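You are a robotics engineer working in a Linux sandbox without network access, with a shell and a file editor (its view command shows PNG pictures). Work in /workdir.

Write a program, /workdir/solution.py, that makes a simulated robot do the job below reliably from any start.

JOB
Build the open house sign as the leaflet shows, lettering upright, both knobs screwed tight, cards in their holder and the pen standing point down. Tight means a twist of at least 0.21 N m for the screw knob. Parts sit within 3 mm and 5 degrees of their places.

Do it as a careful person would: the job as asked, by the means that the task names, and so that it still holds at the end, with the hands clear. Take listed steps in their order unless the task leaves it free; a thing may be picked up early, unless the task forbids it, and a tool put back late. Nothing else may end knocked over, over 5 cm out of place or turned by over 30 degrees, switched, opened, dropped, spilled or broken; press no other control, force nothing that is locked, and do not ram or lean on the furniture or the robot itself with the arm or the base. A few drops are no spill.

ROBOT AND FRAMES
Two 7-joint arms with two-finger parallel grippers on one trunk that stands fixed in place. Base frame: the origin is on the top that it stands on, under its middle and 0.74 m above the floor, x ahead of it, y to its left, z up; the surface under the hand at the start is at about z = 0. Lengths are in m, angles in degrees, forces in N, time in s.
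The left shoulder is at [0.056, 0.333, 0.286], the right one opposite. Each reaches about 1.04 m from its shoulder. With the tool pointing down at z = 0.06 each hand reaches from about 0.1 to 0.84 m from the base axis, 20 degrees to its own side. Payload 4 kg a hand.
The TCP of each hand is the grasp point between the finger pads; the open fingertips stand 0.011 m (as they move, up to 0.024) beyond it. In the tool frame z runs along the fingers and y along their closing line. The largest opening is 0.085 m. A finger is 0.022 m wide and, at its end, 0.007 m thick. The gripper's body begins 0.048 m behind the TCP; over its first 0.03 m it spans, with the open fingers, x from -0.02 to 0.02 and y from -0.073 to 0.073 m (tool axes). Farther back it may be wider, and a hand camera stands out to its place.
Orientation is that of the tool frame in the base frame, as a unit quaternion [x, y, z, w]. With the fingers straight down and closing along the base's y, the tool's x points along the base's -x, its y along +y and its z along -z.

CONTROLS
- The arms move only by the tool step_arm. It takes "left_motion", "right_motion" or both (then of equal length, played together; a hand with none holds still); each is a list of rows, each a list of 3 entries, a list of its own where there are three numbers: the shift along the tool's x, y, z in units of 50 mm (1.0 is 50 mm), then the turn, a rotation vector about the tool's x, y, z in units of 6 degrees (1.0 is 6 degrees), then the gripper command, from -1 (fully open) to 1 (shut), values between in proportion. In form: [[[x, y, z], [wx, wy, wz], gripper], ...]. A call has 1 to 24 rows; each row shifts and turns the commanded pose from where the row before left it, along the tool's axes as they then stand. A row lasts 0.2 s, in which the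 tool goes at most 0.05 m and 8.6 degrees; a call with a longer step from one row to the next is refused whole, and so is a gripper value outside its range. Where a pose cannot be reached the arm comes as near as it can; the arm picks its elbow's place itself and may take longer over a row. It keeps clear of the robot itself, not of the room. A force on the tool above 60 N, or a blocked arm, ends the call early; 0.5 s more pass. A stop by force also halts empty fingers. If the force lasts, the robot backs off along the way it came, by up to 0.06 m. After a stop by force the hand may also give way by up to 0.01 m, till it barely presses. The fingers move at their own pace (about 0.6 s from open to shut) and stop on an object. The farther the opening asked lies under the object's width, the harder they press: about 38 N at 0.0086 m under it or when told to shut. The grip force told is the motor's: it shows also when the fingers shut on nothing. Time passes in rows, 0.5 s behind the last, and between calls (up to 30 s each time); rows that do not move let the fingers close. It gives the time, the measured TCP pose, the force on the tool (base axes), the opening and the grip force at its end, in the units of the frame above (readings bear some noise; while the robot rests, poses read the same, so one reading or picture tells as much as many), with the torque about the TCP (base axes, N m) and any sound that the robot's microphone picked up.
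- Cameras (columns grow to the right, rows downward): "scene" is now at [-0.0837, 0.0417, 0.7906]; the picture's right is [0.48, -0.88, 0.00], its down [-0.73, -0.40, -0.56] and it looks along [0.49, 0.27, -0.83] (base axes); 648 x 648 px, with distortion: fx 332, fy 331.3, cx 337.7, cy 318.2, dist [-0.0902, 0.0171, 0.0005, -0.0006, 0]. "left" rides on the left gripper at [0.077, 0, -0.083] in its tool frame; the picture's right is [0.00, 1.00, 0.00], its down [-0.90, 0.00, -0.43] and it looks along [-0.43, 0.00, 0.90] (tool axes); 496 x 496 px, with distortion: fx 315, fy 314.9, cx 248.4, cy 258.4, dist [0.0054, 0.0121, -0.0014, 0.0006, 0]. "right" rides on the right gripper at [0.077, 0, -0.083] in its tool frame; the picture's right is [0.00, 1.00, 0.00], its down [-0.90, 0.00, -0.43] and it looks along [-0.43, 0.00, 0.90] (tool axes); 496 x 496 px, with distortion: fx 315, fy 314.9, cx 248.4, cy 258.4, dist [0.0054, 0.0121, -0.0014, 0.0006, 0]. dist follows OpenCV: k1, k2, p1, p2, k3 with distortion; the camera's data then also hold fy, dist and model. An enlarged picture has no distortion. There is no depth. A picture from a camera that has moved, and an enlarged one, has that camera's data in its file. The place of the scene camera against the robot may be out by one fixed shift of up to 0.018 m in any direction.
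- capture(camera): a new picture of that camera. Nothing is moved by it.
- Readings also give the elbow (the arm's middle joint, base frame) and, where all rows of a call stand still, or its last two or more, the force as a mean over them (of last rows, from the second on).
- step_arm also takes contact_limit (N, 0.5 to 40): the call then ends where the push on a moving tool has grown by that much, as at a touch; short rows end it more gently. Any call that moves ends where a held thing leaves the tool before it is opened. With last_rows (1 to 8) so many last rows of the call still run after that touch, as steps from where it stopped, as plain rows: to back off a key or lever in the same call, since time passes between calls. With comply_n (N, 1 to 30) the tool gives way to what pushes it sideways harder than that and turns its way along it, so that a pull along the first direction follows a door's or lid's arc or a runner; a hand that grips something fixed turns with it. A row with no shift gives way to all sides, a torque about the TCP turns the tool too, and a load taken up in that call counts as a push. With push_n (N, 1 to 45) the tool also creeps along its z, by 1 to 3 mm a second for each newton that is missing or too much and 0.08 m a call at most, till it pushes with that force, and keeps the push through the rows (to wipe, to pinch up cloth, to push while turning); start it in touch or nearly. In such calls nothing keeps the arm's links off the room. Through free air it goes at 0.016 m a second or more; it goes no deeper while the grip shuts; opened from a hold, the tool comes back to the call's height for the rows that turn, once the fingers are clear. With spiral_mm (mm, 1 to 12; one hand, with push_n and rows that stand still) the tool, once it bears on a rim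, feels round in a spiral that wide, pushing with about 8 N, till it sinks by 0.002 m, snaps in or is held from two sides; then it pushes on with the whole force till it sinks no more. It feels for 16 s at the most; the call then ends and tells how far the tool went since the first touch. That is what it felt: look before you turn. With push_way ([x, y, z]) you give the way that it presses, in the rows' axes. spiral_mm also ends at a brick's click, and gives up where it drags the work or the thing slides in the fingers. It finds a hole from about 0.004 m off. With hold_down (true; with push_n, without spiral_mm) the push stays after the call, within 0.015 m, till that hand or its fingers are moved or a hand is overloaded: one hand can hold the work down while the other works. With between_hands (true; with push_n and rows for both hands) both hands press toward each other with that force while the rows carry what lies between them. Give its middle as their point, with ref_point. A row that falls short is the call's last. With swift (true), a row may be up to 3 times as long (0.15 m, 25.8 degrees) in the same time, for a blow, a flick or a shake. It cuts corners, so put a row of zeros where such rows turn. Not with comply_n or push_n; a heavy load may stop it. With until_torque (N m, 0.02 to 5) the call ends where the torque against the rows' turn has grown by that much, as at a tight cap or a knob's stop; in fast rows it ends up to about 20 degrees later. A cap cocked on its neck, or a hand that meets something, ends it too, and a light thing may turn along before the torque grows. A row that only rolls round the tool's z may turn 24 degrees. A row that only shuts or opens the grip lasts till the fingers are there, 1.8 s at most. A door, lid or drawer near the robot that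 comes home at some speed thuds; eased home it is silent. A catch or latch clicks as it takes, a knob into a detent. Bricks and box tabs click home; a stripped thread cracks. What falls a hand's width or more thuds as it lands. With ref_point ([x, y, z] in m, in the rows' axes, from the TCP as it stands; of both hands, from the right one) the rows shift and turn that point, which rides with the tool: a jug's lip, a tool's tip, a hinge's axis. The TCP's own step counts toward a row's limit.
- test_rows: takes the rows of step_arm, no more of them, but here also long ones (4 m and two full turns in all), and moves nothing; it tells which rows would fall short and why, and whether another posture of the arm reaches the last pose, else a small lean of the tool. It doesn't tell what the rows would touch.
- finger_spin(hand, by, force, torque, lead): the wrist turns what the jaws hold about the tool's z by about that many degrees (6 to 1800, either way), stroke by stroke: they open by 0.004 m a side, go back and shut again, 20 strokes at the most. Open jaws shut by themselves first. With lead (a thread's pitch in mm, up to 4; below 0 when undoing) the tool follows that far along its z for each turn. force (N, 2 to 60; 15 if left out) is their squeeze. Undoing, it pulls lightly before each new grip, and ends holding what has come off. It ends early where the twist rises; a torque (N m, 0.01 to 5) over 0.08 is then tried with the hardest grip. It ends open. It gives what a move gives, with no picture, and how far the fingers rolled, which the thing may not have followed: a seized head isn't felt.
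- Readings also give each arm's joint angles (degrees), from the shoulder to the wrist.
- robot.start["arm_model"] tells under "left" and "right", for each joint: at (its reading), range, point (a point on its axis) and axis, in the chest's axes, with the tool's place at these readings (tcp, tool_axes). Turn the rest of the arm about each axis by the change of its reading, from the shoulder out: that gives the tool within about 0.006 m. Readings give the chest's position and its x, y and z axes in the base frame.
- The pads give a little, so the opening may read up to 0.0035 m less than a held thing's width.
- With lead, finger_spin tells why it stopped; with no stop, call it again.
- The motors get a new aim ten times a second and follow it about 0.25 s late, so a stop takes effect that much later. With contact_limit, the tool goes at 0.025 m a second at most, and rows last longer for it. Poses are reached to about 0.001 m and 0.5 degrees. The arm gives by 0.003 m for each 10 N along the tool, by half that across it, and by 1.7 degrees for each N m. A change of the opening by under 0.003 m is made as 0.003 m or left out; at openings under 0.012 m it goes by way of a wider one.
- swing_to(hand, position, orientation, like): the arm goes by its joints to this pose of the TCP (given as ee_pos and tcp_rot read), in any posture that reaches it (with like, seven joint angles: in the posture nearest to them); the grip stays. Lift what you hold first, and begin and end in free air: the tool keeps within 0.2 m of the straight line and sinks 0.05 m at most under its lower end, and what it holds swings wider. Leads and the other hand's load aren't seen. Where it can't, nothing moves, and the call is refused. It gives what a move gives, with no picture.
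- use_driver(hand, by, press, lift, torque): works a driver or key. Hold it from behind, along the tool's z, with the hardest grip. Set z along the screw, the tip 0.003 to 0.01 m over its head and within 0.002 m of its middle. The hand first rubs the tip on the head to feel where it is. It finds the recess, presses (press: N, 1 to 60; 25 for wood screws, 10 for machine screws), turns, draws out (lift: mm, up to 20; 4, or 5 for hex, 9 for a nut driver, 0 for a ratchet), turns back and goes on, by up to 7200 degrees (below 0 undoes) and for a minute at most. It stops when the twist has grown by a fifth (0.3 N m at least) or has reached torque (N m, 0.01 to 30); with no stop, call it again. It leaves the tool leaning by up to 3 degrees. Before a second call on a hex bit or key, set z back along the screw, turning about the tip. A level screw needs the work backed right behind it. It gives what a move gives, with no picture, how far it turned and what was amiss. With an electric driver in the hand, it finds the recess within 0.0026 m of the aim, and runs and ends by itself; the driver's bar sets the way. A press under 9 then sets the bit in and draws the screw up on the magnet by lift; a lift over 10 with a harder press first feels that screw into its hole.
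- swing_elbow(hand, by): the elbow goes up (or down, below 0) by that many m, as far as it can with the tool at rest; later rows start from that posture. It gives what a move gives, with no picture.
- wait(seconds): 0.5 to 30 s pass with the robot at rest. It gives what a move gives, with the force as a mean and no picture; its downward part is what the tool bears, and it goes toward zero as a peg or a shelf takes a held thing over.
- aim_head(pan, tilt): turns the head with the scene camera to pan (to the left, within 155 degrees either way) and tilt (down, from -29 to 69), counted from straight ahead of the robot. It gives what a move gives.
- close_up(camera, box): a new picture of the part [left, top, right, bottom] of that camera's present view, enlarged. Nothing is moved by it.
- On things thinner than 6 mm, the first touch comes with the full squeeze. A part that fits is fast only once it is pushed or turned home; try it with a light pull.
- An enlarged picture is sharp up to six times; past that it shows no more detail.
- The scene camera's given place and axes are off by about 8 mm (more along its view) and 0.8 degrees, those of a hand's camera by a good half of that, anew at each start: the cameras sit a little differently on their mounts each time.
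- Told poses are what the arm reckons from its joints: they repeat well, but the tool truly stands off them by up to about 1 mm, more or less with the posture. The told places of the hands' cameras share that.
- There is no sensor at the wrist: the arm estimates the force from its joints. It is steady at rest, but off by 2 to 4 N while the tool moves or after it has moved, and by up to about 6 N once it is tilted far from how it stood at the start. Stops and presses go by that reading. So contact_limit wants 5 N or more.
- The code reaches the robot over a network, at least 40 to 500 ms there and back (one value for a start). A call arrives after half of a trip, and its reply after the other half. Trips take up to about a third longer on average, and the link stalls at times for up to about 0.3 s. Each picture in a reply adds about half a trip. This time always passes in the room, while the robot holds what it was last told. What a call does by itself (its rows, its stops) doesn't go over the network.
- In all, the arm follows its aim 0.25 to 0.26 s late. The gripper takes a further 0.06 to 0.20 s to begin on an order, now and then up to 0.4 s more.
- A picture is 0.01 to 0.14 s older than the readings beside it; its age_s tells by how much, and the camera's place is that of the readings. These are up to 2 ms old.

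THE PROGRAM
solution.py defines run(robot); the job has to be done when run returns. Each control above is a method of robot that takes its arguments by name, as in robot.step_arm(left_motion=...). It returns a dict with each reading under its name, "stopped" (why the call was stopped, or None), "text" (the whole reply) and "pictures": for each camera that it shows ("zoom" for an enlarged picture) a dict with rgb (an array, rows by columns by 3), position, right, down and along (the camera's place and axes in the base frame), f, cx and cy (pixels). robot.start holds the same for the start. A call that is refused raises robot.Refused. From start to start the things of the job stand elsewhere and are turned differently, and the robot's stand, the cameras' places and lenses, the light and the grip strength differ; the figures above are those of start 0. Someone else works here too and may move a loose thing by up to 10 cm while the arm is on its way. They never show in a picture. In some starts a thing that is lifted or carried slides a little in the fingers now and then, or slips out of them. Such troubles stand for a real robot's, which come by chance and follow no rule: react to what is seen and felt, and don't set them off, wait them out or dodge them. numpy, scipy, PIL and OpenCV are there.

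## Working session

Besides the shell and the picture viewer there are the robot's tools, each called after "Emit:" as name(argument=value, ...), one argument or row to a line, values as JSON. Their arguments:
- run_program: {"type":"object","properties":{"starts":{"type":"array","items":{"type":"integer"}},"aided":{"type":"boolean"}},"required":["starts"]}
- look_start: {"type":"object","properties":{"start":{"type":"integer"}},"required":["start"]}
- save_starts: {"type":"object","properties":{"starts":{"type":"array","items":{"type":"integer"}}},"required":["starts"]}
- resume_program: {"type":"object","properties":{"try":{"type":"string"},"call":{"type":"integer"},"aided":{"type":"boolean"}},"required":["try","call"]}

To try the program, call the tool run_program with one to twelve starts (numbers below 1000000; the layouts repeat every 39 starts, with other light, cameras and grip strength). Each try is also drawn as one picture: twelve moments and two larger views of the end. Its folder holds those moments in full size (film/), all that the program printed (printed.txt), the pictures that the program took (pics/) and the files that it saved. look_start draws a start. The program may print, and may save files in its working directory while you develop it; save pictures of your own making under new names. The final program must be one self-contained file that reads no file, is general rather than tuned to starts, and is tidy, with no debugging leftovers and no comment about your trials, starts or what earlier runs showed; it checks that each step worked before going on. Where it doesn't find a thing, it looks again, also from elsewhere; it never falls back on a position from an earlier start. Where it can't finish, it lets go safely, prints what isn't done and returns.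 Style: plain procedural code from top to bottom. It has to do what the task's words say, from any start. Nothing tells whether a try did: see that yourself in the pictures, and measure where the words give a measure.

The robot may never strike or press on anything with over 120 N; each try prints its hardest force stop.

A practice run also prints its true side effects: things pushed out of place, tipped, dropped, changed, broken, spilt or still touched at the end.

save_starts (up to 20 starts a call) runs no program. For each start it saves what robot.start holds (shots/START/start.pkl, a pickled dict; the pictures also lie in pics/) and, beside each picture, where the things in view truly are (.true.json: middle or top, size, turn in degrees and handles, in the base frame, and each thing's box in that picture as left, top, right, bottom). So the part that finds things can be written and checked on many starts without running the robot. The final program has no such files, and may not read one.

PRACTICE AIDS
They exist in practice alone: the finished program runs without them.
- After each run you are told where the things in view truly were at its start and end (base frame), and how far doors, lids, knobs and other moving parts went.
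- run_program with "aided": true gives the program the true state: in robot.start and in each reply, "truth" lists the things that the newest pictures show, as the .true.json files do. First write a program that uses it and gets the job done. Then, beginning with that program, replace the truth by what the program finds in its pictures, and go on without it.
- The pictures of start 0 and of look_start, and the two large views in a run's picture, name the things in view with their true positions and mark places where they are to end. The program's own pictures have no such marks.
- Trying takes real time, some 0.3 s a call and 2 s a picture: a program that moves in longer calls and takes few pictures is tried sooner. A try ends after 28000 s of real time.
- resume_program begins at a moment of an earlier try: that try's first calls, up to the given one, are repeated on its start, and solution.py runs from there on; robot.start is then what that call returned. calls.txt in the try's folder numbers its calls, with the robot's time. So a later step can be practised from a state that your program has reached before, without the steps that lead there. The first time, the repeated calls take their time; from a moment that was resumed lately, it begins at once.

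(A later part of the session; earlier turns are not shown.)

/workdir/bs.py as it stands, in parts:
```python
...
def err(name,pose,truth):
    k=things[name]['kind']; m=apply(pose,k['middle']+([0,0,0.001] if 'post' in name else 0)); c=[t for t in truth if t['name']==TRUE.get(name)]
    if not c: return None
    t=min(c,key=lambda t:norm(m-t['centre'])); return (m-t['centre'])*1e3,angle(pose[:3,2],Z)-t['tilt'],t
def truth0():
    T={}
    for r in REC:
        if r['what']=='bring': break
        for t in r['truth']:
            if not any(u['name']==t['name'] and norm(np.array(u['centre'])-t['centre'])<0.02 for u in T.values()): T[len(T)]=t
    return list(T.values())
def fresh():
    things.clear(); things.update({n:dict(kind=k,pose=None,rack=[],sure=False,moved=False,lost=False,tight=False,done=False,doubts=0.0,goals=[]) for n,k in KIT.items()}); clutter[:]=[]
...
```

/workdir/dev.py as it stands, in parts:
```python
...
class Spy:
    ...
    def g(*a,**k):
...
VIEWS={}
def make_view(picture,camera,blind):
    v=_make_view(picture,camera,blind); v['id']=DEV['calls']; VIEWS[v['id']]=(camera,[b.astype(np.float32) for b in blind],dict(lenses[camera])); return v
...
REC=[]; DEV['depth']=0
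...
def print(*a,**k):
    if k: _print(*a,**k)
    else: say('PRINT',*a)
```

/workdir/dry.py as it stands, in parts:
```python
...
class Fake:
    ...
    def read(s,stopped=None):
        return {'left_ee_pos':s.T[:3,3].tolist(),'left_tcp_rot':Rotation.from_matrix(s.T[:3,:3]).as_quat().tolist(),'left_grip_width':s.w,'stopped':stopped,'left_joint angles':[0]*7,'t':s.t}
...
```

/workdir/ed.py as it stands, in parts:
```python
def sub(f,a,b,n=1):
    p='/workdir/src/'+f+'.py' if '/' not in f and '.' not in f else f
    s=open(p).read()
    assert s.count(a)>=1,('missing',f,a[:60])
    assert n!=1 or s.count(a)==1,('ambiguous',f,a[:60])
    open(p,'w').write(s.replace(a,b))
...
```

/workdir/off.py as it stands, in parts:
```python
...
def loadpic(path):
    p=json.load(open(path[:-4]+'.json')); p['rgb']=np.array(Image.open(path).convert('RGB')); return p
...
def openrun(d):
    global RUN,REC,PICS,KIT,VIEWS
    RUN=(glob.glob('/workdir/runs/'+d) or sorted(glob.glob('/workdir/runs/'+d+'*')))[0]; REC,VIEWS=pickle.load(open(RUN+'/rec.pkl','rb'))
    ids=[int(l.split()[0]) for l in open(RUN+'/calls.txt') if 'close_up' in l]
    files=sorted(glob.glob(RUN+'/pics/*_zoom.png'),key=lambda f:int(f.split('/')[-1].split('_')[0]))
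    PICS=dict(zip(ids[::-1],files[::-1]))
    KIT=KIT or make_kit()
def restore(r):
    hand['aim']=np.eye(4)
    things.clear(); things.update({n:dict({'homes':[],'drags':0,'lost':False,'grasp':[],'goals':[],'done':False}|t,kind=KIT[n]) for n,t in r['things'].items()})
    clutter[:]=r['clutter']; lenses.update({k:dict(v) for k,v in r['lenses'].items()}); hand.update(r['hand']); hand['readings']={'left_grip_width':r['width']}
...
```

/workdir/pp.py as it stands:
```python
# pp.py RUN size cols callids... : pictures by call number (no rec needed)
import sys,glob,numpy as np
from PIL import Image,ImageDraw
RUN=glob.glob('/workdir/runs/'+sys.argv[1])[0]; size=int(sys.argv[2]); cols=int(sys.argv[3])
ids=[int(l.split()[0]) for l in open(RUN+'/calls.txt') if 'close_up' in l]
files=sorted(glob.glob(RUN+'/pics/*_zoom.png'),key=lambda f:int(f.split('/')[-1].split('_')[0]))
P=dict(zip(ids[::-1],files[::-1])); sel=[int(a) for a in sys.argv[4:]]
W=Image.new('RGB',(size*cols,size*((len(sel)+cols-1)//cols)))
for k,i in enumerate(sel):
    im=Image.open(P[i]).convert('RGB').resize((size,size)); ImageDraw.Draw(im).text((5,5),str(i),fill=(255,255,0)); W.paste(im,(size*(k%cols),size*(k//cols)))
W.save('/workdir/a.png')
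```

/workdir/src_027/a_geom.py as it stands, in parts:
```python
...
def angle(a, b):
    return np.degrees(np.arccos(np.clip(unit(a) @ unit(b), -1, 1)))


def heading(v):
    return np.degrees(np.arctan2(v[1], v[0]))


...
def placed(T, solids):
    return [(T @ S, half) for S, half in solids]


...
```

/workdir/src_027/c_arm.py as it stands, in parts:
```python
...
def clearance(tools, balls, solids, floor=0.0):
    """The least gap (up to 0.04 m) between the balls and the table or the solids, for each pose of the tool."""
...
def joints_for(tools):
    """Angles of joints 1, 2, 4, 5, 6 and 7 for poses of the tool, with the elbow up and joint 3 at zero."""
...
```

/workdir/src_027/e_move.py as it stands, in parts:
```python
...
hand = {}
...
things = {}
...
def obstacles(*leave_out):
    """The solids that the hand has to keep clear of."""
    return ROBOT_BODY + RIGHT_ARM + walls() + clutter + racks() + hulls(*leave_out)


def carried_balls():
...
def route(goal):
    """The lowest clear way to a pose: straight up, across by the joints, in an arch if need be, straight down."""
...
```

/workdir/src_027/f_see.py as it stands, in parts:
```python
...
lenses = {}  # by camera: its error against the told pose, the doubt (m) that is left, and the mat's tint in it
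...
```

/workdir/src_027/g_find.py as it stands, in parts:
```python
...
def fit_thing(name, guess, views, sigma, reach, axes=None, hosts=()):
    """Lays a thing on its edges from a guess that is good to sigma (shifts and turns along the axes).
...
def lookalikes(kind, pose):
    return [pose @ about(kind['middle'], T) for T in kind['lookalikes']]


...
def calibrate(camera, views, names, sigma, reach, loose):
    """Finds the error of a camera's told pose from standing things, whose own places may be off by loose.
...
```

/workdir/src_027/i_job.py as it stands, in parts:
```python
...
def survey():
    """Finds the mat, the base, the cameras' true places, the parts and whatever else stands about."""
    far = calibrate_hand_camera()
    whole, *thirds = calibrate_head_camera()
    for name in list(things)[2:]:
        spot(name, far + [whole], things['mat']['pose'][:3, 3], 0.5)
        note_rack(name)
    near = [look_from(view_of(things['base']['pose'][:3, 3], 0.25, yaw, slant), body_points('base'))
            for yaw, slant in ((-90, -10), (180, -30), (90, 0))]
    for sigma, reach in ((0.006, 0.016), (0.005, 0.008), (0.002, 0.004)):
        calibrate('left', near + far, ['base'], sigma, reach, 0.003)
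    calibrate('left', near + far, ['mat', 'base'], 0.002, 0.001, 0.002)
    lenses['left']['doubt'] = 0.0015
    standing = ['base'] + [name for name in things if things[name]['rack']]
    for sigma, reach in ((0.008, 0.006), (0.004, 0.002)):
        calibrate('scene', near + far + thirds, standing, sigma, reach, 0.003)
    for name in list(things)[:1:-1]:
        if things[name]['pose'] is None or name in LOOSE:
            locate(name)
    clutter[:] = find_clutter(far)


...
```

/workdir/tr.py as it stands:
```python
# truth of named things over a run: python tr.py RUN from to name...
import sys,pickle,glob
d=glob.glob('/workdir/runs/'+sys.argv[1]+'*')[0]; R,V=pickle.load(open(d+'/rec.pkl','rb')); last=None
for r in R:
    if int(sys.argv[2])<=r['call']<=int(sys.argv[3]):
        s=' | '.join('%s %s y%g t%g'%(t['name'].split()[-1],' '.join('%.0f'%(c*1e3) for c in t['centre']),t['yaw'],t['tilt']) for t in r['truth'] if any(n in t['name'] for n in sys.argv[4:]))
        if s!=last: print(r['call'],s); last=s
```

View /workdir/a.png

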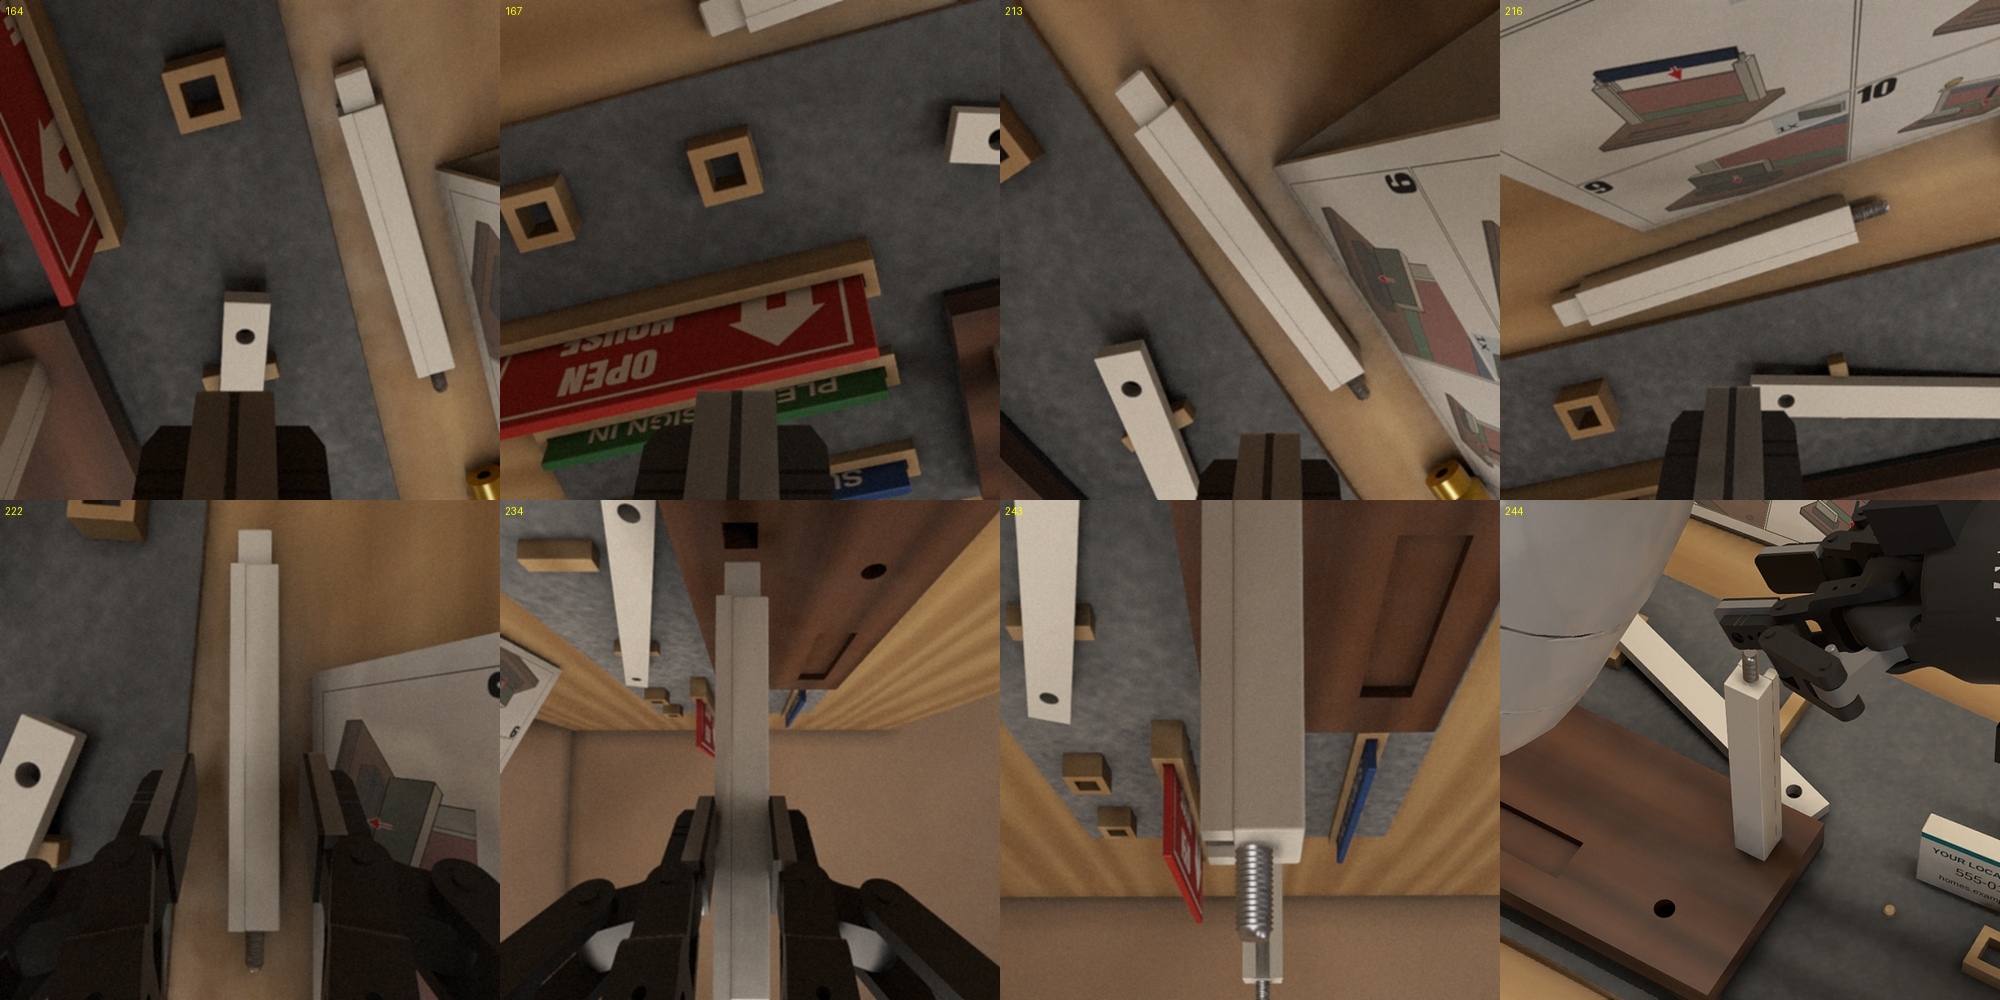

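```bash
cd /workdir && ./lg 027_start126 243 480 | grep -E "plan|grip|TROUBLE|PLACE|in place|lowered|bring|TEST|load moved| fit rail" | cut -c1-150 | awk 'NR>8' | head -70; python tr.py 027_start126 380 620 rail | head -30
```

```text
311 635.4 lowered short 9.9 feel [0. 0. 0.] off [-0.13 -0.38] (0.237 0.596 0.116 lean 54 cam -179) F [2.0, -1.5, 0.4]
315 638.1 load moved [-0.1 0. 0.1 -0.1 0.4 0.1] host shift [0. 0. 0. 0. 0. 0.] w 0.0299
319 648.2 lowered short 9.8 feel [1.2 0. 0. ] off [-0.12 0.05] (0.237 0.596 0.116 lean 54 cam 179) F [2.3, -0.7, 1.3]
323 651.0 load moved [-0.5 0. -0. -0. 1.1 0. ] host shift [0. 0. 0. 0. 0. 0.] w 0.0299
327 661.2 lowered short 9.5 feel [-1.2 -0. -0. ] off [0.22 0.11] (0.237 0.596 0.115 lean 56 cam -180) F [2.8, -1.2, 1.0]
331 663.8 load moved [-0. -0.1 -0.1 0. 1.2 0. ] host shift [0. 0. 0. 0. 0. 0.] w 0.0299
335 674.3 lowered short 9.1 feel [0. 1.2 0. ] off [0.54 1.47] (0.237 0.598 0.114 lean 57 cam -180) F [1.6, -0.6, 1.0]
339 677.0 load moved [ 0.5 -0. -0.3 -0. 0.5 0. ] host shift [0. 0. 0. 0. 0. 0.] w 0.0299
343 687.5 lowered short 8.8 feel [-0. -1.2 -0. ] off [ 0.18 -0.98] (0.237 0.595 0.115 lean 57 cam 180) F [1.1, -1.4, 1.2]
344 688.8 TROUBLE in put : the blue strip does not go in
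352 696.6 load moved [-2.7 0.1 -1. -0. 2.8 -0.1] host shift [0. 0. 0. 0. 0. 0.] w 0.0299
356 706.6 lowered short 10.7 feel [0. 0. 0.] off [-0.35 0.51] (0.236 0.697 0.113 lean 60 cam -180) F [0.9, 0.0, 1.6]
360 709.2 load moved [ 0.4 -0. 0.4 0. 0.1 0. ] host shift [0. 0. 0. 0. 0. 0.] w 0.0299
364 716.6 lowered short 9.8 feel [0. 0. 0.] off [-0.2 -0.54] (0.236 0.696 0.113 lean 60 cam 180) F [1.5, -0.7, 1.6]
368 719.2 load moved [-0.4 0. -0.1 0.1 0.9 -0.1] host shift [0. 0. 0. 0. 0. 0.] w 0.0299
372 729.6 lowered short 9.8 feel [1.2 0. 0. ] off [-0.58 0.2 ] (0.236 0.696 0.113 lean 61 cam -180) F [1.4, -0.2, 2.2]
376 732.4 load moved [-0.4 0. -0.2 0.1 1.2 -0. ] host shift [0. 0. 0. 0. 0. 0.] w 0.0299
380 742.7 lowered short 9.7 feel [-1.2 -0. -0. ] off [0.45 0.61] (0.237 0.697 0.112 lean 63 cam -180) F [1.3, -1.3, 0.9]
384 745.3 load moved [-0.4 0. -0.2 0. 0.9 0. ] host shift [0. 0. 0. 0. 0. 0.] w 0.0299
387 751.4 lowered short -0.3 feel [0. 1.2 0. ] off [0.12 1.05] (0.236 0.697 0.102 lean 63 cam 180) F [0.8, -0.8, 6.8]
388 753.5 grip 0.039 -> 0.0388 0.1
398 772.1 NOT IN PLACE blue strip [-69.5 292. -49.8 1.8 125.4 125.4]
398 772.1 plan blue strip cost 7.2 tool (0.264 0.715 0.052 lean 36 cam 87) grasp [ 0. -48. 32.] w6 to [0.332, 0.391, 0.15] t0 0.0s
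404 780.7 plan blue strip cost 2.0 tool (0.262 0.715 0.053 lean 36 cam 86) grasp [ 0. -48. 32.] w6 to [0.332, 0.391, 0.15] t0 0.0s
408 792.2 grip 0.000 -> 0.0061 31.9
417 807.9 load moved [ 0.4 -0. -1.5 0.1 -0.2 0.1] host shift [-0.3 0.4 -0.2 -0.1 0. 0. ] w 0.0061
423 816.8 load moved [-0.3 0. 0.2 0. -0.2 0. ] host shift [0. 0. 0. 0. 0. 0.] w 0.0061
428 822.6 load moved [ 0.7 0.1 -0.6 0. 0.4 0.1] host shift [0. 0. 0. 0. 0. 0.] w 0.0061
428 822.6 lowered short 0.9 feel [0. 0. 0.] off [-0.08 0.62] (0.331 0.343 0.182 lean 54 cam -90) F [1.3, -1.2, 1.5]
429 825.2 grip 0.015 -> 0.0150 0.1
433 828.6 in place blue strip [ 0.2 -0. 0. -0.1 -0.4 0.2]
433 828.6 === bring rail
443 847.1 fit rail pic 438 n 27 sh 0.77 p 0.68 (0.4314 0.3908 0.0250 y90.1 t0.0) err[1.4 0.8 0. ] T[y-90 t0] 
443 847.1 plan rail cost 0.9 tool (0.431 0.403 0.044 lean 12 cam 90) grasp [ 0. -12. 24.] w22 to [0.332, 0.391, 0.182] t0 0.1s
446 858.9 fit rail pic 446 n 1 sh 0.96 p 0.94 (0.4312 0.3902 0.0250 y90.0 t0.0) err[1.2 0.2 0. ] T[y-90 t0] 
446 858.9 plan rail cost -3.5 tool (0.431 0.402 0.044 lean 12 cam 90) grasp [ 0. -12. 24.] w22 to [0.332, 0.391, 0.182] t0 0.1s
450 865.6 grip 0.000 -> 0.0221 33.3
457 873.3 fit rail pic 456 n 1 sh 0.72 p 0.92 (0.3317 0.3948 0.2199 y90.0 t0.1) err[ 0.7 4.8 -0.1] T[y-90 t0] amiss 0.19
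457 873.3 load moved [-0.1 -0.2 -0.3 -0. -0. -0. ] host shift [-0.1 -0. 0. 0. -0. -0. ] w 0.0221
464 883.4 fit rail pic 463 n 1 sh 0.87 p 0.83 (0.3319 0.3908 0.1871 y90.0 t0.1) err[ 0.9 -0.2 0.1] T[y-90 t0] 
464 883.4 load moved [ 0. -0. -0.1 -0.1 -0.1 0. ] host shift [0. 0. 0. 0. 0. 0.] w 0.0221
464 883.4 lowered short 0.2 feel [0. 0. 0.] off [-0.06 0.14] (0.332 0.403 0.206 lean 12 cam 90) F [0.0, 1.3, 0.1]
465 886.1 grip 0.031 -> 0.0309 0.1
469 889.1 fit rail pic 468 n 1 sh 0.91 p 0.90 (0.3322 0.3909 0.1871 y90.0 t0.1) err[1.2 0.9 0.1] T[y-90 t0] 
469 889.1 in place rail [ 0.6 0.1 0.1 -0.1 -0.1 -0.1]
469 889.1 === bring holder
469 889.1 plan holder cost 6.4 tool (0.191 0.084 0.042 lean 39 cam -37) grasp [ 0. -16. 37.] w26 to [0.267, 0.431, 0.029] t8 0.0s
476 906.4 plan holder cost 1.7 tool (0.190 0.084 0.042 lean 39 cam -37) grasp [ 0. -16. 37.] w26 to [0.267, 0.431, 0.029] t8 0.1s
480 913.3 grip 0.000 -> 0.0258 32.7
384 rail 430 390 25 y-90 t0
457 rail 331 390 220 y-90 t0
464 rail 331 391 187 y-90 t0
469 rail 331 390 187 y-90 t0
568 rail 365 384 169 y-110 t17
614 rail 366 384 169 y-110 t17
```

```bash
cd /workdir && ./lg 027_start126 480 620 | grep -vE "load moved" | cut -c1-150 | head -50; python tr.py 027_start126 469 620 rail pen post| head; grep close_up runs/027_start126/calls.txt | awk '$1>468 && $1<580 {printf "%s ",$1}'
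```

```text
480 913.3 grip 0.000 -> 0.0258 32.7
489 929.7 fit holder pic 488 n 1 sh 0.71 p 0.72 (0.2656 0.4270 0.0577 y-90.4 t7.9) err[ 0.6 -3. -0.3] T[y90 t8] amiss 0.24
492 934.4 stop: step_arm contact F [1.4, -0.4, 1.1] w 0.0258
493 937.5 lowered short 0.2 feel [0. 0. 0.] off [-0.16 -0.8 ] (0.261 0.415 0.065 lean 45 cam 82) F [1.3, -0.7, 0.8]
494 938.8 grip 0.035 -> 0.0347 0.1
498 942.2 fit holder pic 497 n 1 sh 0.82 p 0.61 (0.2650 0.4317 0.0408 y-90.1 t0.1) err[ 0. 1.7 -0.2] T[y90 t0] 
498 942.2 in place holder [ -1.2 0.6 -0.2 -0.1 0.1 179.8]
498 942.2 === bring cards
498 942.2 plan cards cost 4.8 tool (0.382 0.040 0.063 lean 38 cam -78) grasp [ 0. 48. 55.] w14 to [0.265, 0.432, 0.031] t0 0.1s
505 962.6 fit cards pic 505 n 1 sh 0.70 p 0.81 (0.3717 0.0866 0.0335 y102.0 t0.0) err[ 0.7 -0.4 -0.5] T[y102 t0] 
505 962.6 plan cards cost 0.2 tool (0.382 0.040 0.063 lean 38 cam -78) grasp [ 0. 48. 55.] w14 to [0.265, 0.432, 0.031] t0 0.1s
509 969.5 grip 0.000 -> 0.0139 32.2
519 990.2 fit cards pic 518 n 1 sh 0.60 p 0.85 (0.2657 0.4334 0.0884 y-89.7 t0.4) err[0.7 2.4 0.4] T[y-90 t0] amiss 0.23
522 994.7 stop: step_arm contact F [0.5, -0.2, 1.5] w 0.0139
526 999.9 fit cards pic 525 n 1 sh 0.78 p 0.74 (0.2660 0.4319 0.0569 y-89.7 t0.7) err[ 1. 0.9 -0.1] T[y-90 t0] 
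526 999.9 lowered short 0.4 feel [0. 0. 0.] off [0.22 0.77] (0.265 0.479 0.086 lean 38 cam 90) F [0.3, -0.1, 0.2]
527 1002.7 grip 0.023 -> 0.0228 0.0
531 1006.1 fit cards pic 530 n 1 sh 0.75 p 0.82 (0.2658 0.4320 0.0564 y-89.7 t0.1) err[ 0.8 1. -0.6] T[y-90 t0] 
531 1006.1 in place cards [ 0.8 0.2 -0.1 0.1 0.1 -179.7]
531 1006.1 === bring pen
542 1026.7 fit pen pic 538 n 1 sh 0.73 p 0.97 (0.4261 0.1553 0.0720 y83.7 t0.0) err[1.1 0.3 0. ] T[y-90 t0] 
542 1026.7 plan pen cost 0.5 tool (0.426 0.155 0.124 lean 8 cam -66) grasp [ 0. 0.8 115.9] w11 to [0.266, 0.316, 0.016] t0 0.2s
545 1031.3 fit pen pic 545 n 1 sh 0.76 p 0.98 (0.4262 0.1554 0.0720 y83.7 t0.0) err[1.2 0.4 0. ] T[y-90 t0] 
545 1031.3 plan pen cost -3.6 tool (0.426 0.155 0.124 lean 8 cam -66) grasp [ 0. 0.8 115.9] w11 to [0.266, 0.316, 0.016] t0 0.2s
549 1038.4 grip 0.000 -> 0.0109 32.7
553 1041.8 TEST DROP pen [0.3539, 0.2546, 0.3499] 0.0
554 1046.6 TROUBLE in move : the arm was stopped: dropped for a test
555 1048.0 PRINT the arm was stopped: dropped for a test; trying again
563 1057.9 fit pen pic 559 n 11 sh 0.81 p 0.82 (0.2999 0.1903 0.0135 y-143.9 t90.0) err[-0.1 -0.7 -0.5] T[y-54 t90] 
563 1057.9 NOT IN PLACE pen [ 85.2 -88.2 -2.5 66.5 -61.3 -17.7]
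563 1057.9 plan pen cost 20.0 tool (0.270 0.169 0.036 lean 35 cam -143) grasp [ -0. 22.6 101.1] w11 to [0.426, 0.155, 0.008] t0 0.9s
568 1073.5 fit pen pic 568 n 1 sh 0.84 p 0.98 (0.3011 0.1902 0.0135 y-143.8 t90.0) err[ 1.1 -0.8 -0.5] T[y-54 t90] 
568 1073.5 plan pen cost 15.3 tool (0.271 0.169 0.036 lean 35 cam -143) grasp [ -0. 22.6 101.1] w11 to [0.426, 0.155, 0.008] t0 0.0s
572 1080.5 grip 0.000 -> 0.0109 32.8
580 1095.1 fit pen pic 579 n 1 sh 0.70 p 0.89 (0.4275 0.1572 0.1092 y83.4 t0.6) err[1.5 1.2 1.2] T[y-19 t1] 
583 1101.9 stop: step_arm contact F [0.5, -1.2, -0.2] w 0.0109
584 1105.7 lowered short 1.1 feel [0. 0. 0.] off [-0.35 -0.62] (0.438 0.172 0.109 lean 55 cam -126) F [0.6, -1.3, 0.1]
585 1107.1 grip 0.020 -> 0.0197 0.0
589 1110.6 fit pen pic 588 n 1 sh 0.74 p 0.89 (0.4267 0.1560 0.0720 y82.8 t0.0) err[1.7 1. 0. ] T[y-19 t0] 
589 1110.6 NOT IN PLACE pen [ 160.2 -160.2 -8. -0. 0. -7.2]
589 1110.6 plan pen cost 1.0 tool (0.427 0.157 0.124 lean 8 cam -127) grasp [ 0. 0.8 115.9] w11 to [0.266, 0.316, 0.016] t0 0.2s
594 1119.9 fit pen pic 594 n 1 sh 0.74 p 0.95 (0.4269 0.1557 0.0720 y82.8 t0.0) err[1.9 0.7 0. ] T[y-19 t0] 
594 1119.9 plan pen cost -3.4 tool (0.427 0.156 0.124 lean 8 cam -127) grasp [ 0. 0.8 115.9] w11 to [0.266, 0.316, 0.016] t0 0.2s
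598 1127.0 grip 0.000 -> 0.0109 32.9
605 1136.4 fit pen pic 604 n 1 sh 0.77 p 0.89 (0.2679 0.3171 0.1148 y59.6 t0.4) err[1.9 0.1 2.8] T[y-42 t0] amiss 0.21
608 1140.7 stop: step_arm contact F [-0.2, 0.2, 1.6] w 0.0109
609 1144.3 lowered short -1.3 feel [0. 0. 0.] off [0.45 0.94] (0.268 0.316 0.131 lean 7 cam -150) F [-0.3, 0.1, 1.5]
610 1145.6 grip 0.020 -> 0.0197 0.0
614 1148.8 fit pen pic 613 n 1 sh 0.85 p 0.99 (0.2671 0.3159 0.0801 y60.0 t0.2) err[ 1.1 -0.1 0.1] T[y-42 t0] 
614 1148.8 in place pen [ 1. -0.2 0.1 0.1 -0.2 -30.1]
469 post 331 488 109 y-90 t0 | post 330 292 109 y90 t0 | rail 331 390 187 y-90 t0 | pen 425 155 72 y-90 t0
563 post 331 488 109 y-90 t0 | post 330 292 109 y90 t0 | rail 331 390 187 y-90 t0 | pen 300 191 14 y-54 t90
568 post 330 488 109 y-90 t0 | post 331 293 109 y88 t1 | rail 365 384 169 y-110 t17 | pen 300 191 14 y-54 t90
580 post 330 488 109 y-90 t0 | post 331 293 109 y88 t1 | rail 365 384 169 y-110 t17 | pen 426 156 108 y-19 t1
589 post 330 488 109 y-90 t0 | post 331 293 109 y88 t1 | rail 365 384 169 y-110 t17 | pen 425 155 72 y-19 t0
605 post 330 488 109 y-90 t0 | post 331 293 109 y88 t1 | rail 365 384 169 y-110 t17 | pen 266 317 112 y-42 t0
614 post 330 488 109 y-90 t0 | post 331 293 109 y88 t1 | rail 366 384 169 y-110 t17 | pen 266 316 80 y-42 t0
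469 476 488 489 497 498 505 518 519 525 526 530 531 538 541 542 545 559 562 563 568 579 
```

```bash
cd /workdir && awk '$1>=555 && $1<=572' runs/027_start126/log.txt | cut -c1-200; awk '$1>=562 && $1<=572' runs/027_start126/calls.txt; ls runs/027_start126 runs/027_start126/film; grep -c swing runs/027_*/log.txt
```

```text
555 1048.0 PRINT the arm was stopped: dropped for a test; trying again
563 1057.9    fit pen pic 559 n 1 sh 0.09 p 0.00 (0.3530 0.2560 0.0720 y110.4 t0.3) err[53. 65. 58.] T[y-54 t90] 
563 1057.9    fit pen pic 559 n 11 sh 0.10 p 0.00 (0.3529 0.2560 0.0681 y110.4 t0.7) err[52.9 65.  54.1] T[y-54 t90] 
563 1057.9    fit pen pic 559 n 2 sh 0.09 p 0.00 (0.3529 0.2561 0.0720 y110.4 t0.0) err[52.9 65.1 58. ] T[y-54 t90] 
563 1057.9    fit pen pic 559 n 1 sh 0.09 p 0.00 (0.3529 0.2560 0.0720 y110.4 t0.0) err[52.9 65.  58. ] T[y-54 t90] 
563 1057.9    fit pen pic 559 n 10 sh 0.72 p 0.84 (0.2994 0.1900 0.0137 y-143.6 t92.9) err[-0.6 -1.  -0.3] T[y-54 t90] 
563 1057.9    fit pen pic 559 n 11 sh 0.84 p 0.82 (0.2999 0.1904 0.0122 y-143.8 t90.9) err[-0.1 -0.6 -1.8] T[y-54 t90] 
563 1057.9    fit pen pic 559 n 8 sh 0.81 p 0.82 (0.2999 0.1903 0.0135 y-143.9 t90.0) err[-0.1 -0.7 -0.5] T[y-54 t90] 
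563 1057.9    fit pen pic 559 n 11 sh 0.81 p 0.82 (0.2999 0.1903 0.0135 y-143.9 t90.0) err[-0.1 -0.7 -0.5] T[y-54 t90] 
563 1057.9 NOT IN PLACE pen [ 85.2 -88.2  -2.5  66.5 -61.3 -17.7]
563 1057.9 plan pen cost 20.0 tool (0.270 0.169 0.036 lean 35 cam -143) grasp [ -0.   22.6 101.1] w11  to [0.426, 0.155, 0.008] t0 0.9s
568 1073.5    fit pen pic 568 n 1 sh 0.84 p 0.98 (0.3011 0.1902 0.0135 y-143.8 t90.0) err[ 1.1 -0.8 -0.5] T[y-54 t90] 
568 1073.5 plan pen cost 15.3 tool (0.271 0.169 0.036 lean 35 cam -143) grasp [ -0.   22.6 101.1] w11  to [0.426, 0.155, 0.008] t0 0.0s
572 1080.5 grip 0.000 -> 0.0109 32.8
562 1058.3 s close_up
563 1058.9 s close_up
564 1069.1 s step_arm
565 1071.0 s step_arm
566 1072.1 s step_arm
567 1073.5 s wait
568 1073.8 s close_up
569 1075.2 s step_arm
570 1076.3 s step_arm
571 1079.0 s step_arm
572 1080.5 s step_arm
runs/027_start126:
calls.txt
end.pkl
film
film.png
first.pkl
log.txt
pics
printed.txt
rec.pkl
solution.py

runs/027_start126/film:
00_0s.png
01_37s.png
02_100s.png
03_156s.png
04_223s.png
05_309s.png
06_385s.png
07_534s.png
08_740s.png
09_912s.png
10_1071s.png
11_1160s.png
runs/027_start106/log.txt:17
runs/027_start120/log.txt:18
runs/027_start121/log.txt:24
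runs/027_start122/log.txt:15
runs/027_start123/log.txt:15
runs/027_start124/log.txt:11
runs/027_start125/log.txt:15
runs/027_start126/log.txt:19
runs/027_start128/log.txt:27
runs/027_start130/log.txt:30
runs/027_start131/log.txt:15
runs/027_start90/log.txt:15
```

```bash
cd /workdir && cat > t20.py <<'EOF'
exec(open('/workdir/off.py').read())
openrun('027_start126'); r=[r for r in REC if r['what']=='plan' and r['call']==563][0]; restore(r)
r2=[r for r in REC if r['what']=='plan' and r['call']==568][0]
goal=r2['hand']['aim']; print('start',hand['aim'][:3,3],joints_for(hand['aim'][None]),'goal',goal[:3,3],joints_for(goal[None]))
path=np.array(route(goal)+[goal]); rail=placed(things['rail']['pose'],things['rail']['kind']['hull'])
for T in path: print(T[:3,3],'lean %.0f cam %.0f'%(angle(T[:3,2],-Z),heading(T[:3,0])),joints_for(T[None])[0].round(),clearance(T[None],carried_balls(),obstacles()),clearance(T[None],carried_balls(),rail))
EOF
python t20.py; python pp.py 027_start126 600 3 562 563 568; python - <<'EOF'
from PIL import Image
a=Image.open('/workdir/a.png'); b=Image.open('/workdir/runs/027_start126/film/10_1071s.png').convert('RGB'); b.thumbnail((900,600))
W=Image.new('RGB',(1800,1200)); W.paste(a,(0,0)); W.paste(b,(0,600)); W.save('/workdir/a.png')
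EOF
```

```text
start [0.374 0.267 0.245] [[ 12.863   8.306 109.957  -3.374  65.077 -41.352]] goal [0.269 0.17  0.08 ] [[ 81.9    31.566 140.109  54.566  39.296   9.385]]
[0.374 0.267 0.245] lean 5 cam 30 [ 13.   8. 110.  -3.  65. -41.] [0.034] [0.034]
[0.361 0.259 0.225] lean 6 cam 17 [ 19.  10. 112.   1.  63. -36.] [0.015] [0.015]
[0.35  0.252 0.208] lean 9 cam 4 [ 25.  11. 115.   5.  61. -31.] [0.007] [0.007]
[0.34  0.246 0.192] lean 13 cam -10 [ 31.  13. 117.  10.  60. -26.] [0.011] [0.011]
[0.331 0.24  0.178] lean 16 cam -23 [ 37.  14. 120.  14.  58. -21.] [0.018] [0.018]
[0.323 0.234 0.166] lean 20 cam -37 [ 42.  16. 122.  19.  56. -16.] [0.023] [0.023]
[0.316 0.227 0.156] lean 23 cam -52 [ 48.  17. 125.  23.  54. -11.] [0.034] [0.034]
[0.31  0.219 0.146] lean 26 cam -66 [ 54.  19. 127.  27.  52.  -6.] [0.04] [0.04]
[0.303 0.209 0.138] lean 29 cam -81 [ 60.  20. 130.  32.  51.  -1.] [0.04] [0.04]
[0.296 0.199 0.13 ] lean 31 cam -97 [ 66.  22. 132.  36.  49.   5.] [0.04] [0.04]
[0.287 0.188 0.122] lean 33 cam -113 [ 72.  23. 135.  41.  47.  10.] [0.04] [0.04]
[0.277 0.177 0.115] lean 34 cam -131 [ 78.  24. 137.  45.  45.  15.] [0.024] [0.04]
[0.269 0.17  0.11 ] lean 35 cam -143 [ 82.  25. 139.  48.  44.  18.] [0.007] [0.04]
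[0.269 0.17  0.08 ] lean 35 cam -143 [ 82.  32. 140.  55.  39.   9.] [0.007] [0.04]
```

```bash
cd /workdir && cat ed.py; cat bs.py ev.py bs.sh; cat src/f_see.py | sed -n 1,400p | grep -n "^def " ; grep -n -A12 "^def heights\|^def buried\|^def hidden" src/*.py | cut -d- -f3- | head -60
```

```text
def sub(f,a,b,n=1):
    p='/workdir/src/'+f+'.py' if '/' not in f and '.' not in f else f
    s=open(p).read()
    assert s.count(a)>=1,('missing',f,a[:60])
    assert n!=1 or s.count(a)==1,('ambiguous',f,a[:60])
    open(p,'w').write(s.replace(a,b))
def fn(f,name,new):
    import re
    p='/workdir/src/'+f+'.py'; s=open(p).read()
    m=re.search(r'^def '+name+r'\(.*?(?=^\S|\Z)',s[s.index('def '+name+'('):],re.S|re.M) 
    i=s.index('\ndef '+name+'(')+1
    m=re.search(r'\n\n\n(?=\S)|\n\Z',s[i:])
    open(p,'w').write(s[:i]+new.strip('\n')+s[i+m.start():])
# survey benchmark: python bs.py [runs]
exec(open('/workdir/off.py').read())
TRUE={'first post':'grooved post','second post':'grooved post','green strip':'green sign strip','red panel':'red sign panel','blue strip':'blue sign strip','rail':'cap rail','first knob':'screw knob','second knob':'screw knob','holder':'card holder','cards':'business card pack','pen':'guest pen','base':'sign base','leaflet':'sign leaflet'}
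def err(name,pose,truth):
    k=things[name]['kind']; m=apply(pose,k['middle']+([0,0,0.001] if 'post' in name else 0)); c=[t for t in truth if t['name']==TRUE.get(name)]
    if not c: return None
    t=min(c,key=lambda t:norm(m-t['centre'])); return (m-t['centre'])*1e3,angle(pose[:3,2],Z)-t['tilt'],t
def truth0():
    T={}
    for r in REC:
        if r['what']=='bring': break
        for t in r['truth']:
            if not any(u['name']==t['name'] and norm(np.array(u['centre'])-t['centre'])<0.02 for u in T.values()): T[len(T)]=t
    return list(T.values())
def fresh():
    things.clear(); things.update({n:dict(kind=k,pose=None,rack=[],sure=False,moved=False,lost=False,tight=False,done=False,doubts=0.0,goals=[]) for n,k in KIT.items()}); clutter[:]=[]
def replay_survey(quiet=False):
    ids=sorted(VIEWS); fresh(); T=truth0()
    far=[view_at(i) for i in ids[:3]]; near=[view_at(i) for i in ids[3:6]]; head=[view_at(i) for i in ids[6:8]]
    globals()['look_around']=lambda n:far
    calibrate_hand_camera()
    def report(tag):
        out=[]
        for n in list(things)[1:]:
            
            e=things[n]['pose'] is not None and err(n,things[n]['pose'],T)
            out.append('%s %s'%(n.replace('first ','').replace('second ','')[:4],'NONE' if e is False else '?' if e is None else '%.1f'%norm(e[0])+('/%.0f'%e[1])*int(abs(e[1])>9)))
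        if not quiet: print(RUN[-11:],tag,' '.join(out),flush=True)
    for name in list(things)[2:]:
        spot(name,far,things['mat']['pose'][:3,3],0.5); note_rack(name)
    report('')
    return far,near,head,T,report
if __name__=='__main__':
    for d in sys.argv[1:] or [d[5:] for d in sorted(glob.glob('runs/02[13]_*'))]:
        openrun(d); replay_survey()
# replay of recorded vision events: python ev.py RUN [name filter] [first id]
__name__='x'; exec(open('/workdir/bs.py').read())
openrun(sys.argv[1]); old=int(RUN.split('/')[-1][:3])<24
FILT=sys.argv[2] if len(sys.argv)>2 else ''
groups={}
for r in REC:
    if r['what']=='fit' and r['views'][0]>sorted(VIEWS)[7 if old else 9] and len(r['views'])<4: groups.setdefault(tuple(r['views']),[]).append(r)
LENS={}
if old:
    fn='/tmp/lens_%s.pkl'%RUN.split('/')[-1]
    if not glob.glob(fn):
        argv=sys.argv; sys.argv=argv[:2]; src=open('bs2.py').read(); exec(src[:src.index('for n in LOOSE')].split('\n',1)[1]); sys.argv=argv
        pickle.dump({k:dict(v,doubt=0.002) for k,v in lenses.items()},open(fn,'wb'))
    LENS=pickle.load(open(fn,'rb'))
settle=lambda:None; check_load=lambda:None
_fit=fit_thing; LAST=[]
def fit_thing(*a,**k): r=_fit(*a,**k); LAST.append(r); return r
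for ids,rs in groups.items():
    r=rs[0]; name=r['name']
    if FILT not in name or (len(sys.argv)>3 and ids[0]!=int(sys.argv[3])): continue
    restore(r); lenses.update(LENS); views=[view_at(i) for i in ids]
    for t in things.values(): t.setdefault('goals',[]); t.setdefault('done',False)
    thing=things[name]; truth=r['truth']
    for k in range(REC.index(r) if 0 else 0): pass
    if thing['pose'] is None: continue
    if old:
        for n,t in things.items():   # true places for the others
            if t['pose'] is not None and 'post' in n and n!=name and t['moved'] and over('base',t['pose'][None,:2,3])[0]>0:
                s=np.sign((t['pose'][:3,3]-things['base']['pose'][:3,3])@things['base']['pose'][:3,1])
                t['pose']=things['base']['pose']@frame([POST_X,s*POST_Y,0])@turn(Z,90+90*s)
    if name in ORDER and thing['moved'] and not thing['goals'] and (things['rail']['moved'] or 'knob' not in name): thing['goals']=goals_for(name)
    both_views=lambda *a:views[-2:]; look=lambda *a:views[0]
    e0=err(name,thing['pose'],truth); LAST.clear(); t0=time.process_time(); extra=''
    if r['axes'] is not None:
        what='load'; hosts=[h for h in r['hosts'] if h!='rail']
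        try: c=measure_load(hosts); extra='corr %s amiss %.2f'%((offset(inv(thing['pose'])@c@thing['pose'])*[1e3,1e3,1e3,1,1,1]).round(1)[[0,1,2,5]],LAST[0]['amiss']) if hosts else ''
        except Trouble as e: extra='TROUBLE %s %.2f'%(e,LAST[0]['amiss'])
        ok=True
    elif len(ids)==1: what='conf'; ok=confirm(name)
    else: what='insp' if thing['sure'] else 'INSP'; ok=inspect(name,views[:-2])
    f=[x for x in LAST if np.allclose(x['pose'],thing['pose'])]; f=f[-1] if f else max(LAST,key=lambda x:x['score'])
    if ok: f=dict(f,pose=thing['pose'])
    e=err(name,f['pose'],truth)
    if e is None: continue
    dy=wrap(heading(f['pose'][:3,1] if abs(f['pose'][2,2])>.8 else f['pose'][:3,2])-e[2]['yaw'])
    dy=0 if name in('pen',) or 'knob' in name and f['pose'][2,2]>.8 else wrap(dy-90*('knob' in name)) if 'knob' in name or 'post' in name else wrap(2*dy)/2
    bad=norm(e[0])>2.2 or (abs(e[1])>3.5 and 'knob' not in name) or abs(e[1])>10
    print('%s %s %3d %-11s %s sh %.2f p %.2f n%4d e0 %5.1f err %s tilt %5.1f yaw %6.1f %s %s %.1fs'%(RUN.split('/')[-1][:3]+'_'+RUN.split('start')[-1],what,ids[0],name,'ok ' if ok else 'NO ',f['share'],f['paint'],f['points'],norm(e0[0]),e[0].round(1),e[1],dy,extra,'BAD' if bad else '',time.process_time()-t0),flush=True)
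    if len(sys.argv)>3:
        thing['pose']=f['pose']; names=[name]+[h for h in r['hosts']]
        tile([overlay(v,[(things[n]['kind'],into_camera(v)@things[n]['pose'],screens(v,n)) for n in names],1,5) for v in views],len(views),'a.png',640); print(e[2])
        for x in sorted(LAST,key=lambda x:-x["score"])[:5]: print('   ',brief(name,x['pose']),'sh %.2f p %.2f sc %.2f'%(x['share'],x['paint'],x['score']))
        break
#!/bin/sh
# runs a benchmark script on two cores: bs.sh script.py runs...
s=$1; shift
[ $# = 0 ] && set -- $(ls runs | grep -E '^02[13]_')
printf '%s\n' "$@" | OMP_NUM_THREADS=1 OPENBLAS_NUM_THREADS=1 xargs -P2 -n1 python $s
22:def fill_hull(image, uv, value):
27:def blind_spots(camera):
41:def make_view(picture, camera, blind):
59:def look(camera, points=None, margin=0.012):
77:def told_pose(picture):
82:def into_camera(view):
86:def how_like(tints, colour):
93:def likeness(view, colour):
103:def known(*leave_out):
107:def body_points(name):
111:def racks():
115:def cores(*leave_out):
119:def screens(view, *leave_out):
124:def unclaimed(view, solids):
134:def hulls(*leave_out):
src/a_geom.py:141:def hidden(eye, points, solids, margin=0.0):
    """Which points lie behind one of the solids, seen from the eye."""
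    out = np.zeros(len(points), bool)
    for S, half in solids:
        near, far = crossings(eye, points - eye, S, half + margin)
        out |= (near < far) & (near < 1) & (near > 0)
    return out


src/a_geom.py:150:def buried(points, solids):
    """Which points lie within one of the solids."""
    return np.any([(np.abs((points - S[:3, 3]) @ S[:3, :3]) < half).all(-1) for S, half in solids], 0)


src/a_geom.py:155:def heights(spots, solids):
    """How high the solids, or else the table, reach over spots (x, y)."""
    z = np.zeros(len(spots))
    for S, half in solids:
        bottom, top = crossings(np.c_[spots, 0 * z], Z, S, half)
        z = np.maximum(z, top * (bottom < top))
    return z
```

```bash
cd /workdir && python - <<'EOF'
from ed import *
sub('i_job',"""    for sigma, reach in ((0.006, 0.016), (0.005, 0.008), (0.002, 0.004)):
        calibrate('left', near + far, ['base'], sigma, reach, 0.003)
""","""    calibrate('left', near + far, ['base'], 0.006, 0.016, 0.003)
    either_way = lookalikes(things['base']['kind'], things['base']['pose'])
    things['base']['pose'] = best_fit('base', either_way, near, [0.003, 0.003, 0, 0, 0, 1], 0.004)['pose']
    for sigma, reach in ((0.005, 0.008), (0.002, 0.004)):
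        calibrate('left', near + far, ['base'], sigma, reach, 0.003)
""")
EOF
cat > bs3.py <<'EOF'
# replay of the whole survey (runs >= 024) up to the loose parts; prints the base's two scores
__name__='x'; exec(open('/workdir/bs.py').read())
openrun(sys.argv[1]); ids=sorted(VIEWS); fresh(); T=truth0(); it=iter(ids)
def look(camera,*a):
    i=next(it); assert VIEWS[i][0]==camera,(i,camera); lens=lenses[camera]
    v=make_view(loadpic(PICS[i]),camera,VIEWS[i][1]); v['id']=i; return v
travel=lambda *a:None; settle=lambda:None; view_of=lambda *a:None; locate=lambda n:None; find_clutter=lambda v:[]
_bf=best_fit
def best_fit(name,guesses,*a):
    if name=='base': print(RUN[-12:],[(round(heading(g[:3,0])),'%.2f/%.2f'%(r['share'],r['score'])) for g in guesses for r in [fit_thing(name,g,*a)]],end=' ')
    return _bf(name,guesses,*a)
survey(); e=err('base',things['base']['pose'],T); print('->',round(heading(things['base']['pose'][:3,0])),e and e[0].round(1),flush=True)
EOF
./bs.sh bs3.py $(ls runs | grep -E '^02[467]_') 2>&1 | tail -40
```

```text
    openrun(sys.argv[1]); ids=sorted(VIEWS); fresh(); T=truth0(); it=iter(ids)
    ~~~~~~~^^^^^^^^^^^^^
  File "<string>", line 32, in openrun
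EOFError: Ran out of input
Traceback (most recent call last):
  File "/workdir/bs3.py", line 3, in <module>
    openrun(sys.argv[1]); ids=sorted(VIEWS); fresh(); T=truth0(); it=iter(ids)
    ~~~~~~~^^^^^^^^^^^^^
  File "<string>", line 32, in openrun
EOFError: Ran out of input
Traceback (most recent call last):
  File "/workdir/bs3.py", line 3, in <module>
    openrun(sys.argv[1]); ids=sorted(VIEWS); fresh(); T=truth0(); it=iter(ids)
    ~~~~~~~^^^^^^^^^^^^^
  File "<string>", line 32, in openrun
EOFError: Ran out of input
Traceback (most recent call last):
  File "/workdir/bs3.py", line 3, in <module>
    openrun(sys.argv[1]); ids=sorted(VIEWS); fresh(); T=truth0(); it=iter(ids)
    ~~~~~~~^^^^^^^^^^^^^
  File "<string>", line 32, in openrun
EOFError: Ran out of input
Traceback (most recent call last):
  File "/workdir/bs3.py", line 3, in <module>
    openrun(sys.argv[1]); ids=sorted(VIEWS); fresh(); T=truth0(); it=iter(ids)
    ~~~~~~~^^^^^^^^^^^^^
  File "<string>", line 32, in openrun
EOFError: Ran out of input
027_start106 [(0, '0.89/1.16'), (-180, '0.58/0.86')] -> 0 [-0.6  0.2  0. ]
027_start120 [(0, '0.84/1.11'), (180, '0.57/0.84')] -> 0 [0.3 0.2 0. ]
027_start121 [(0, '0.95/1.22'), (-180, '0.63/0.90')] -> 0 [-0.5 -0.6  0. ]
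027_start122 [(0, '0.94/1.20'), (-180, '0.61/0.87')] -> 0 [-0.9 -0.3  0. ]
027_start123 [(0, '0.94/1.22'), (-180, '0.62/0.90')] -> 0 [-0.2  0.9  0. ]
027_start124 [(0, '0.77/1.05'), (-180, '0.53/0.82')] -> 0 [ 1.  -0.1  0. ]
027_start125 [(0, '0.88/1.14'), (-180, '0.59/0.85')] -> 0 [ 0.  -0.4  0. ]
027_start126 [(0, '0.86/1.11'), (-180, '0.57/0.82')] -> 0 [1.2 1.2 0. ]
027_start128 [(0, '0.89/1.15'), (-180, '0.60/0.86')] -> 0 [-0.6  0.1  0. ]
027_start130 [(-180, '0.59/0.87'), (0, '0.88/1.16')] -> 0 [ 0.9 -0.6  0. ]
027_start131 [(0, '0.91/1.17'), (-180, '0.61/0.87')] -> 0 [0.2 0.1 0. ]
/027_start90 [(0, '0.91/1.17'), (-180, '0.60/0.87')] -> 0 [ 0.4 -0.2  0. ]
```

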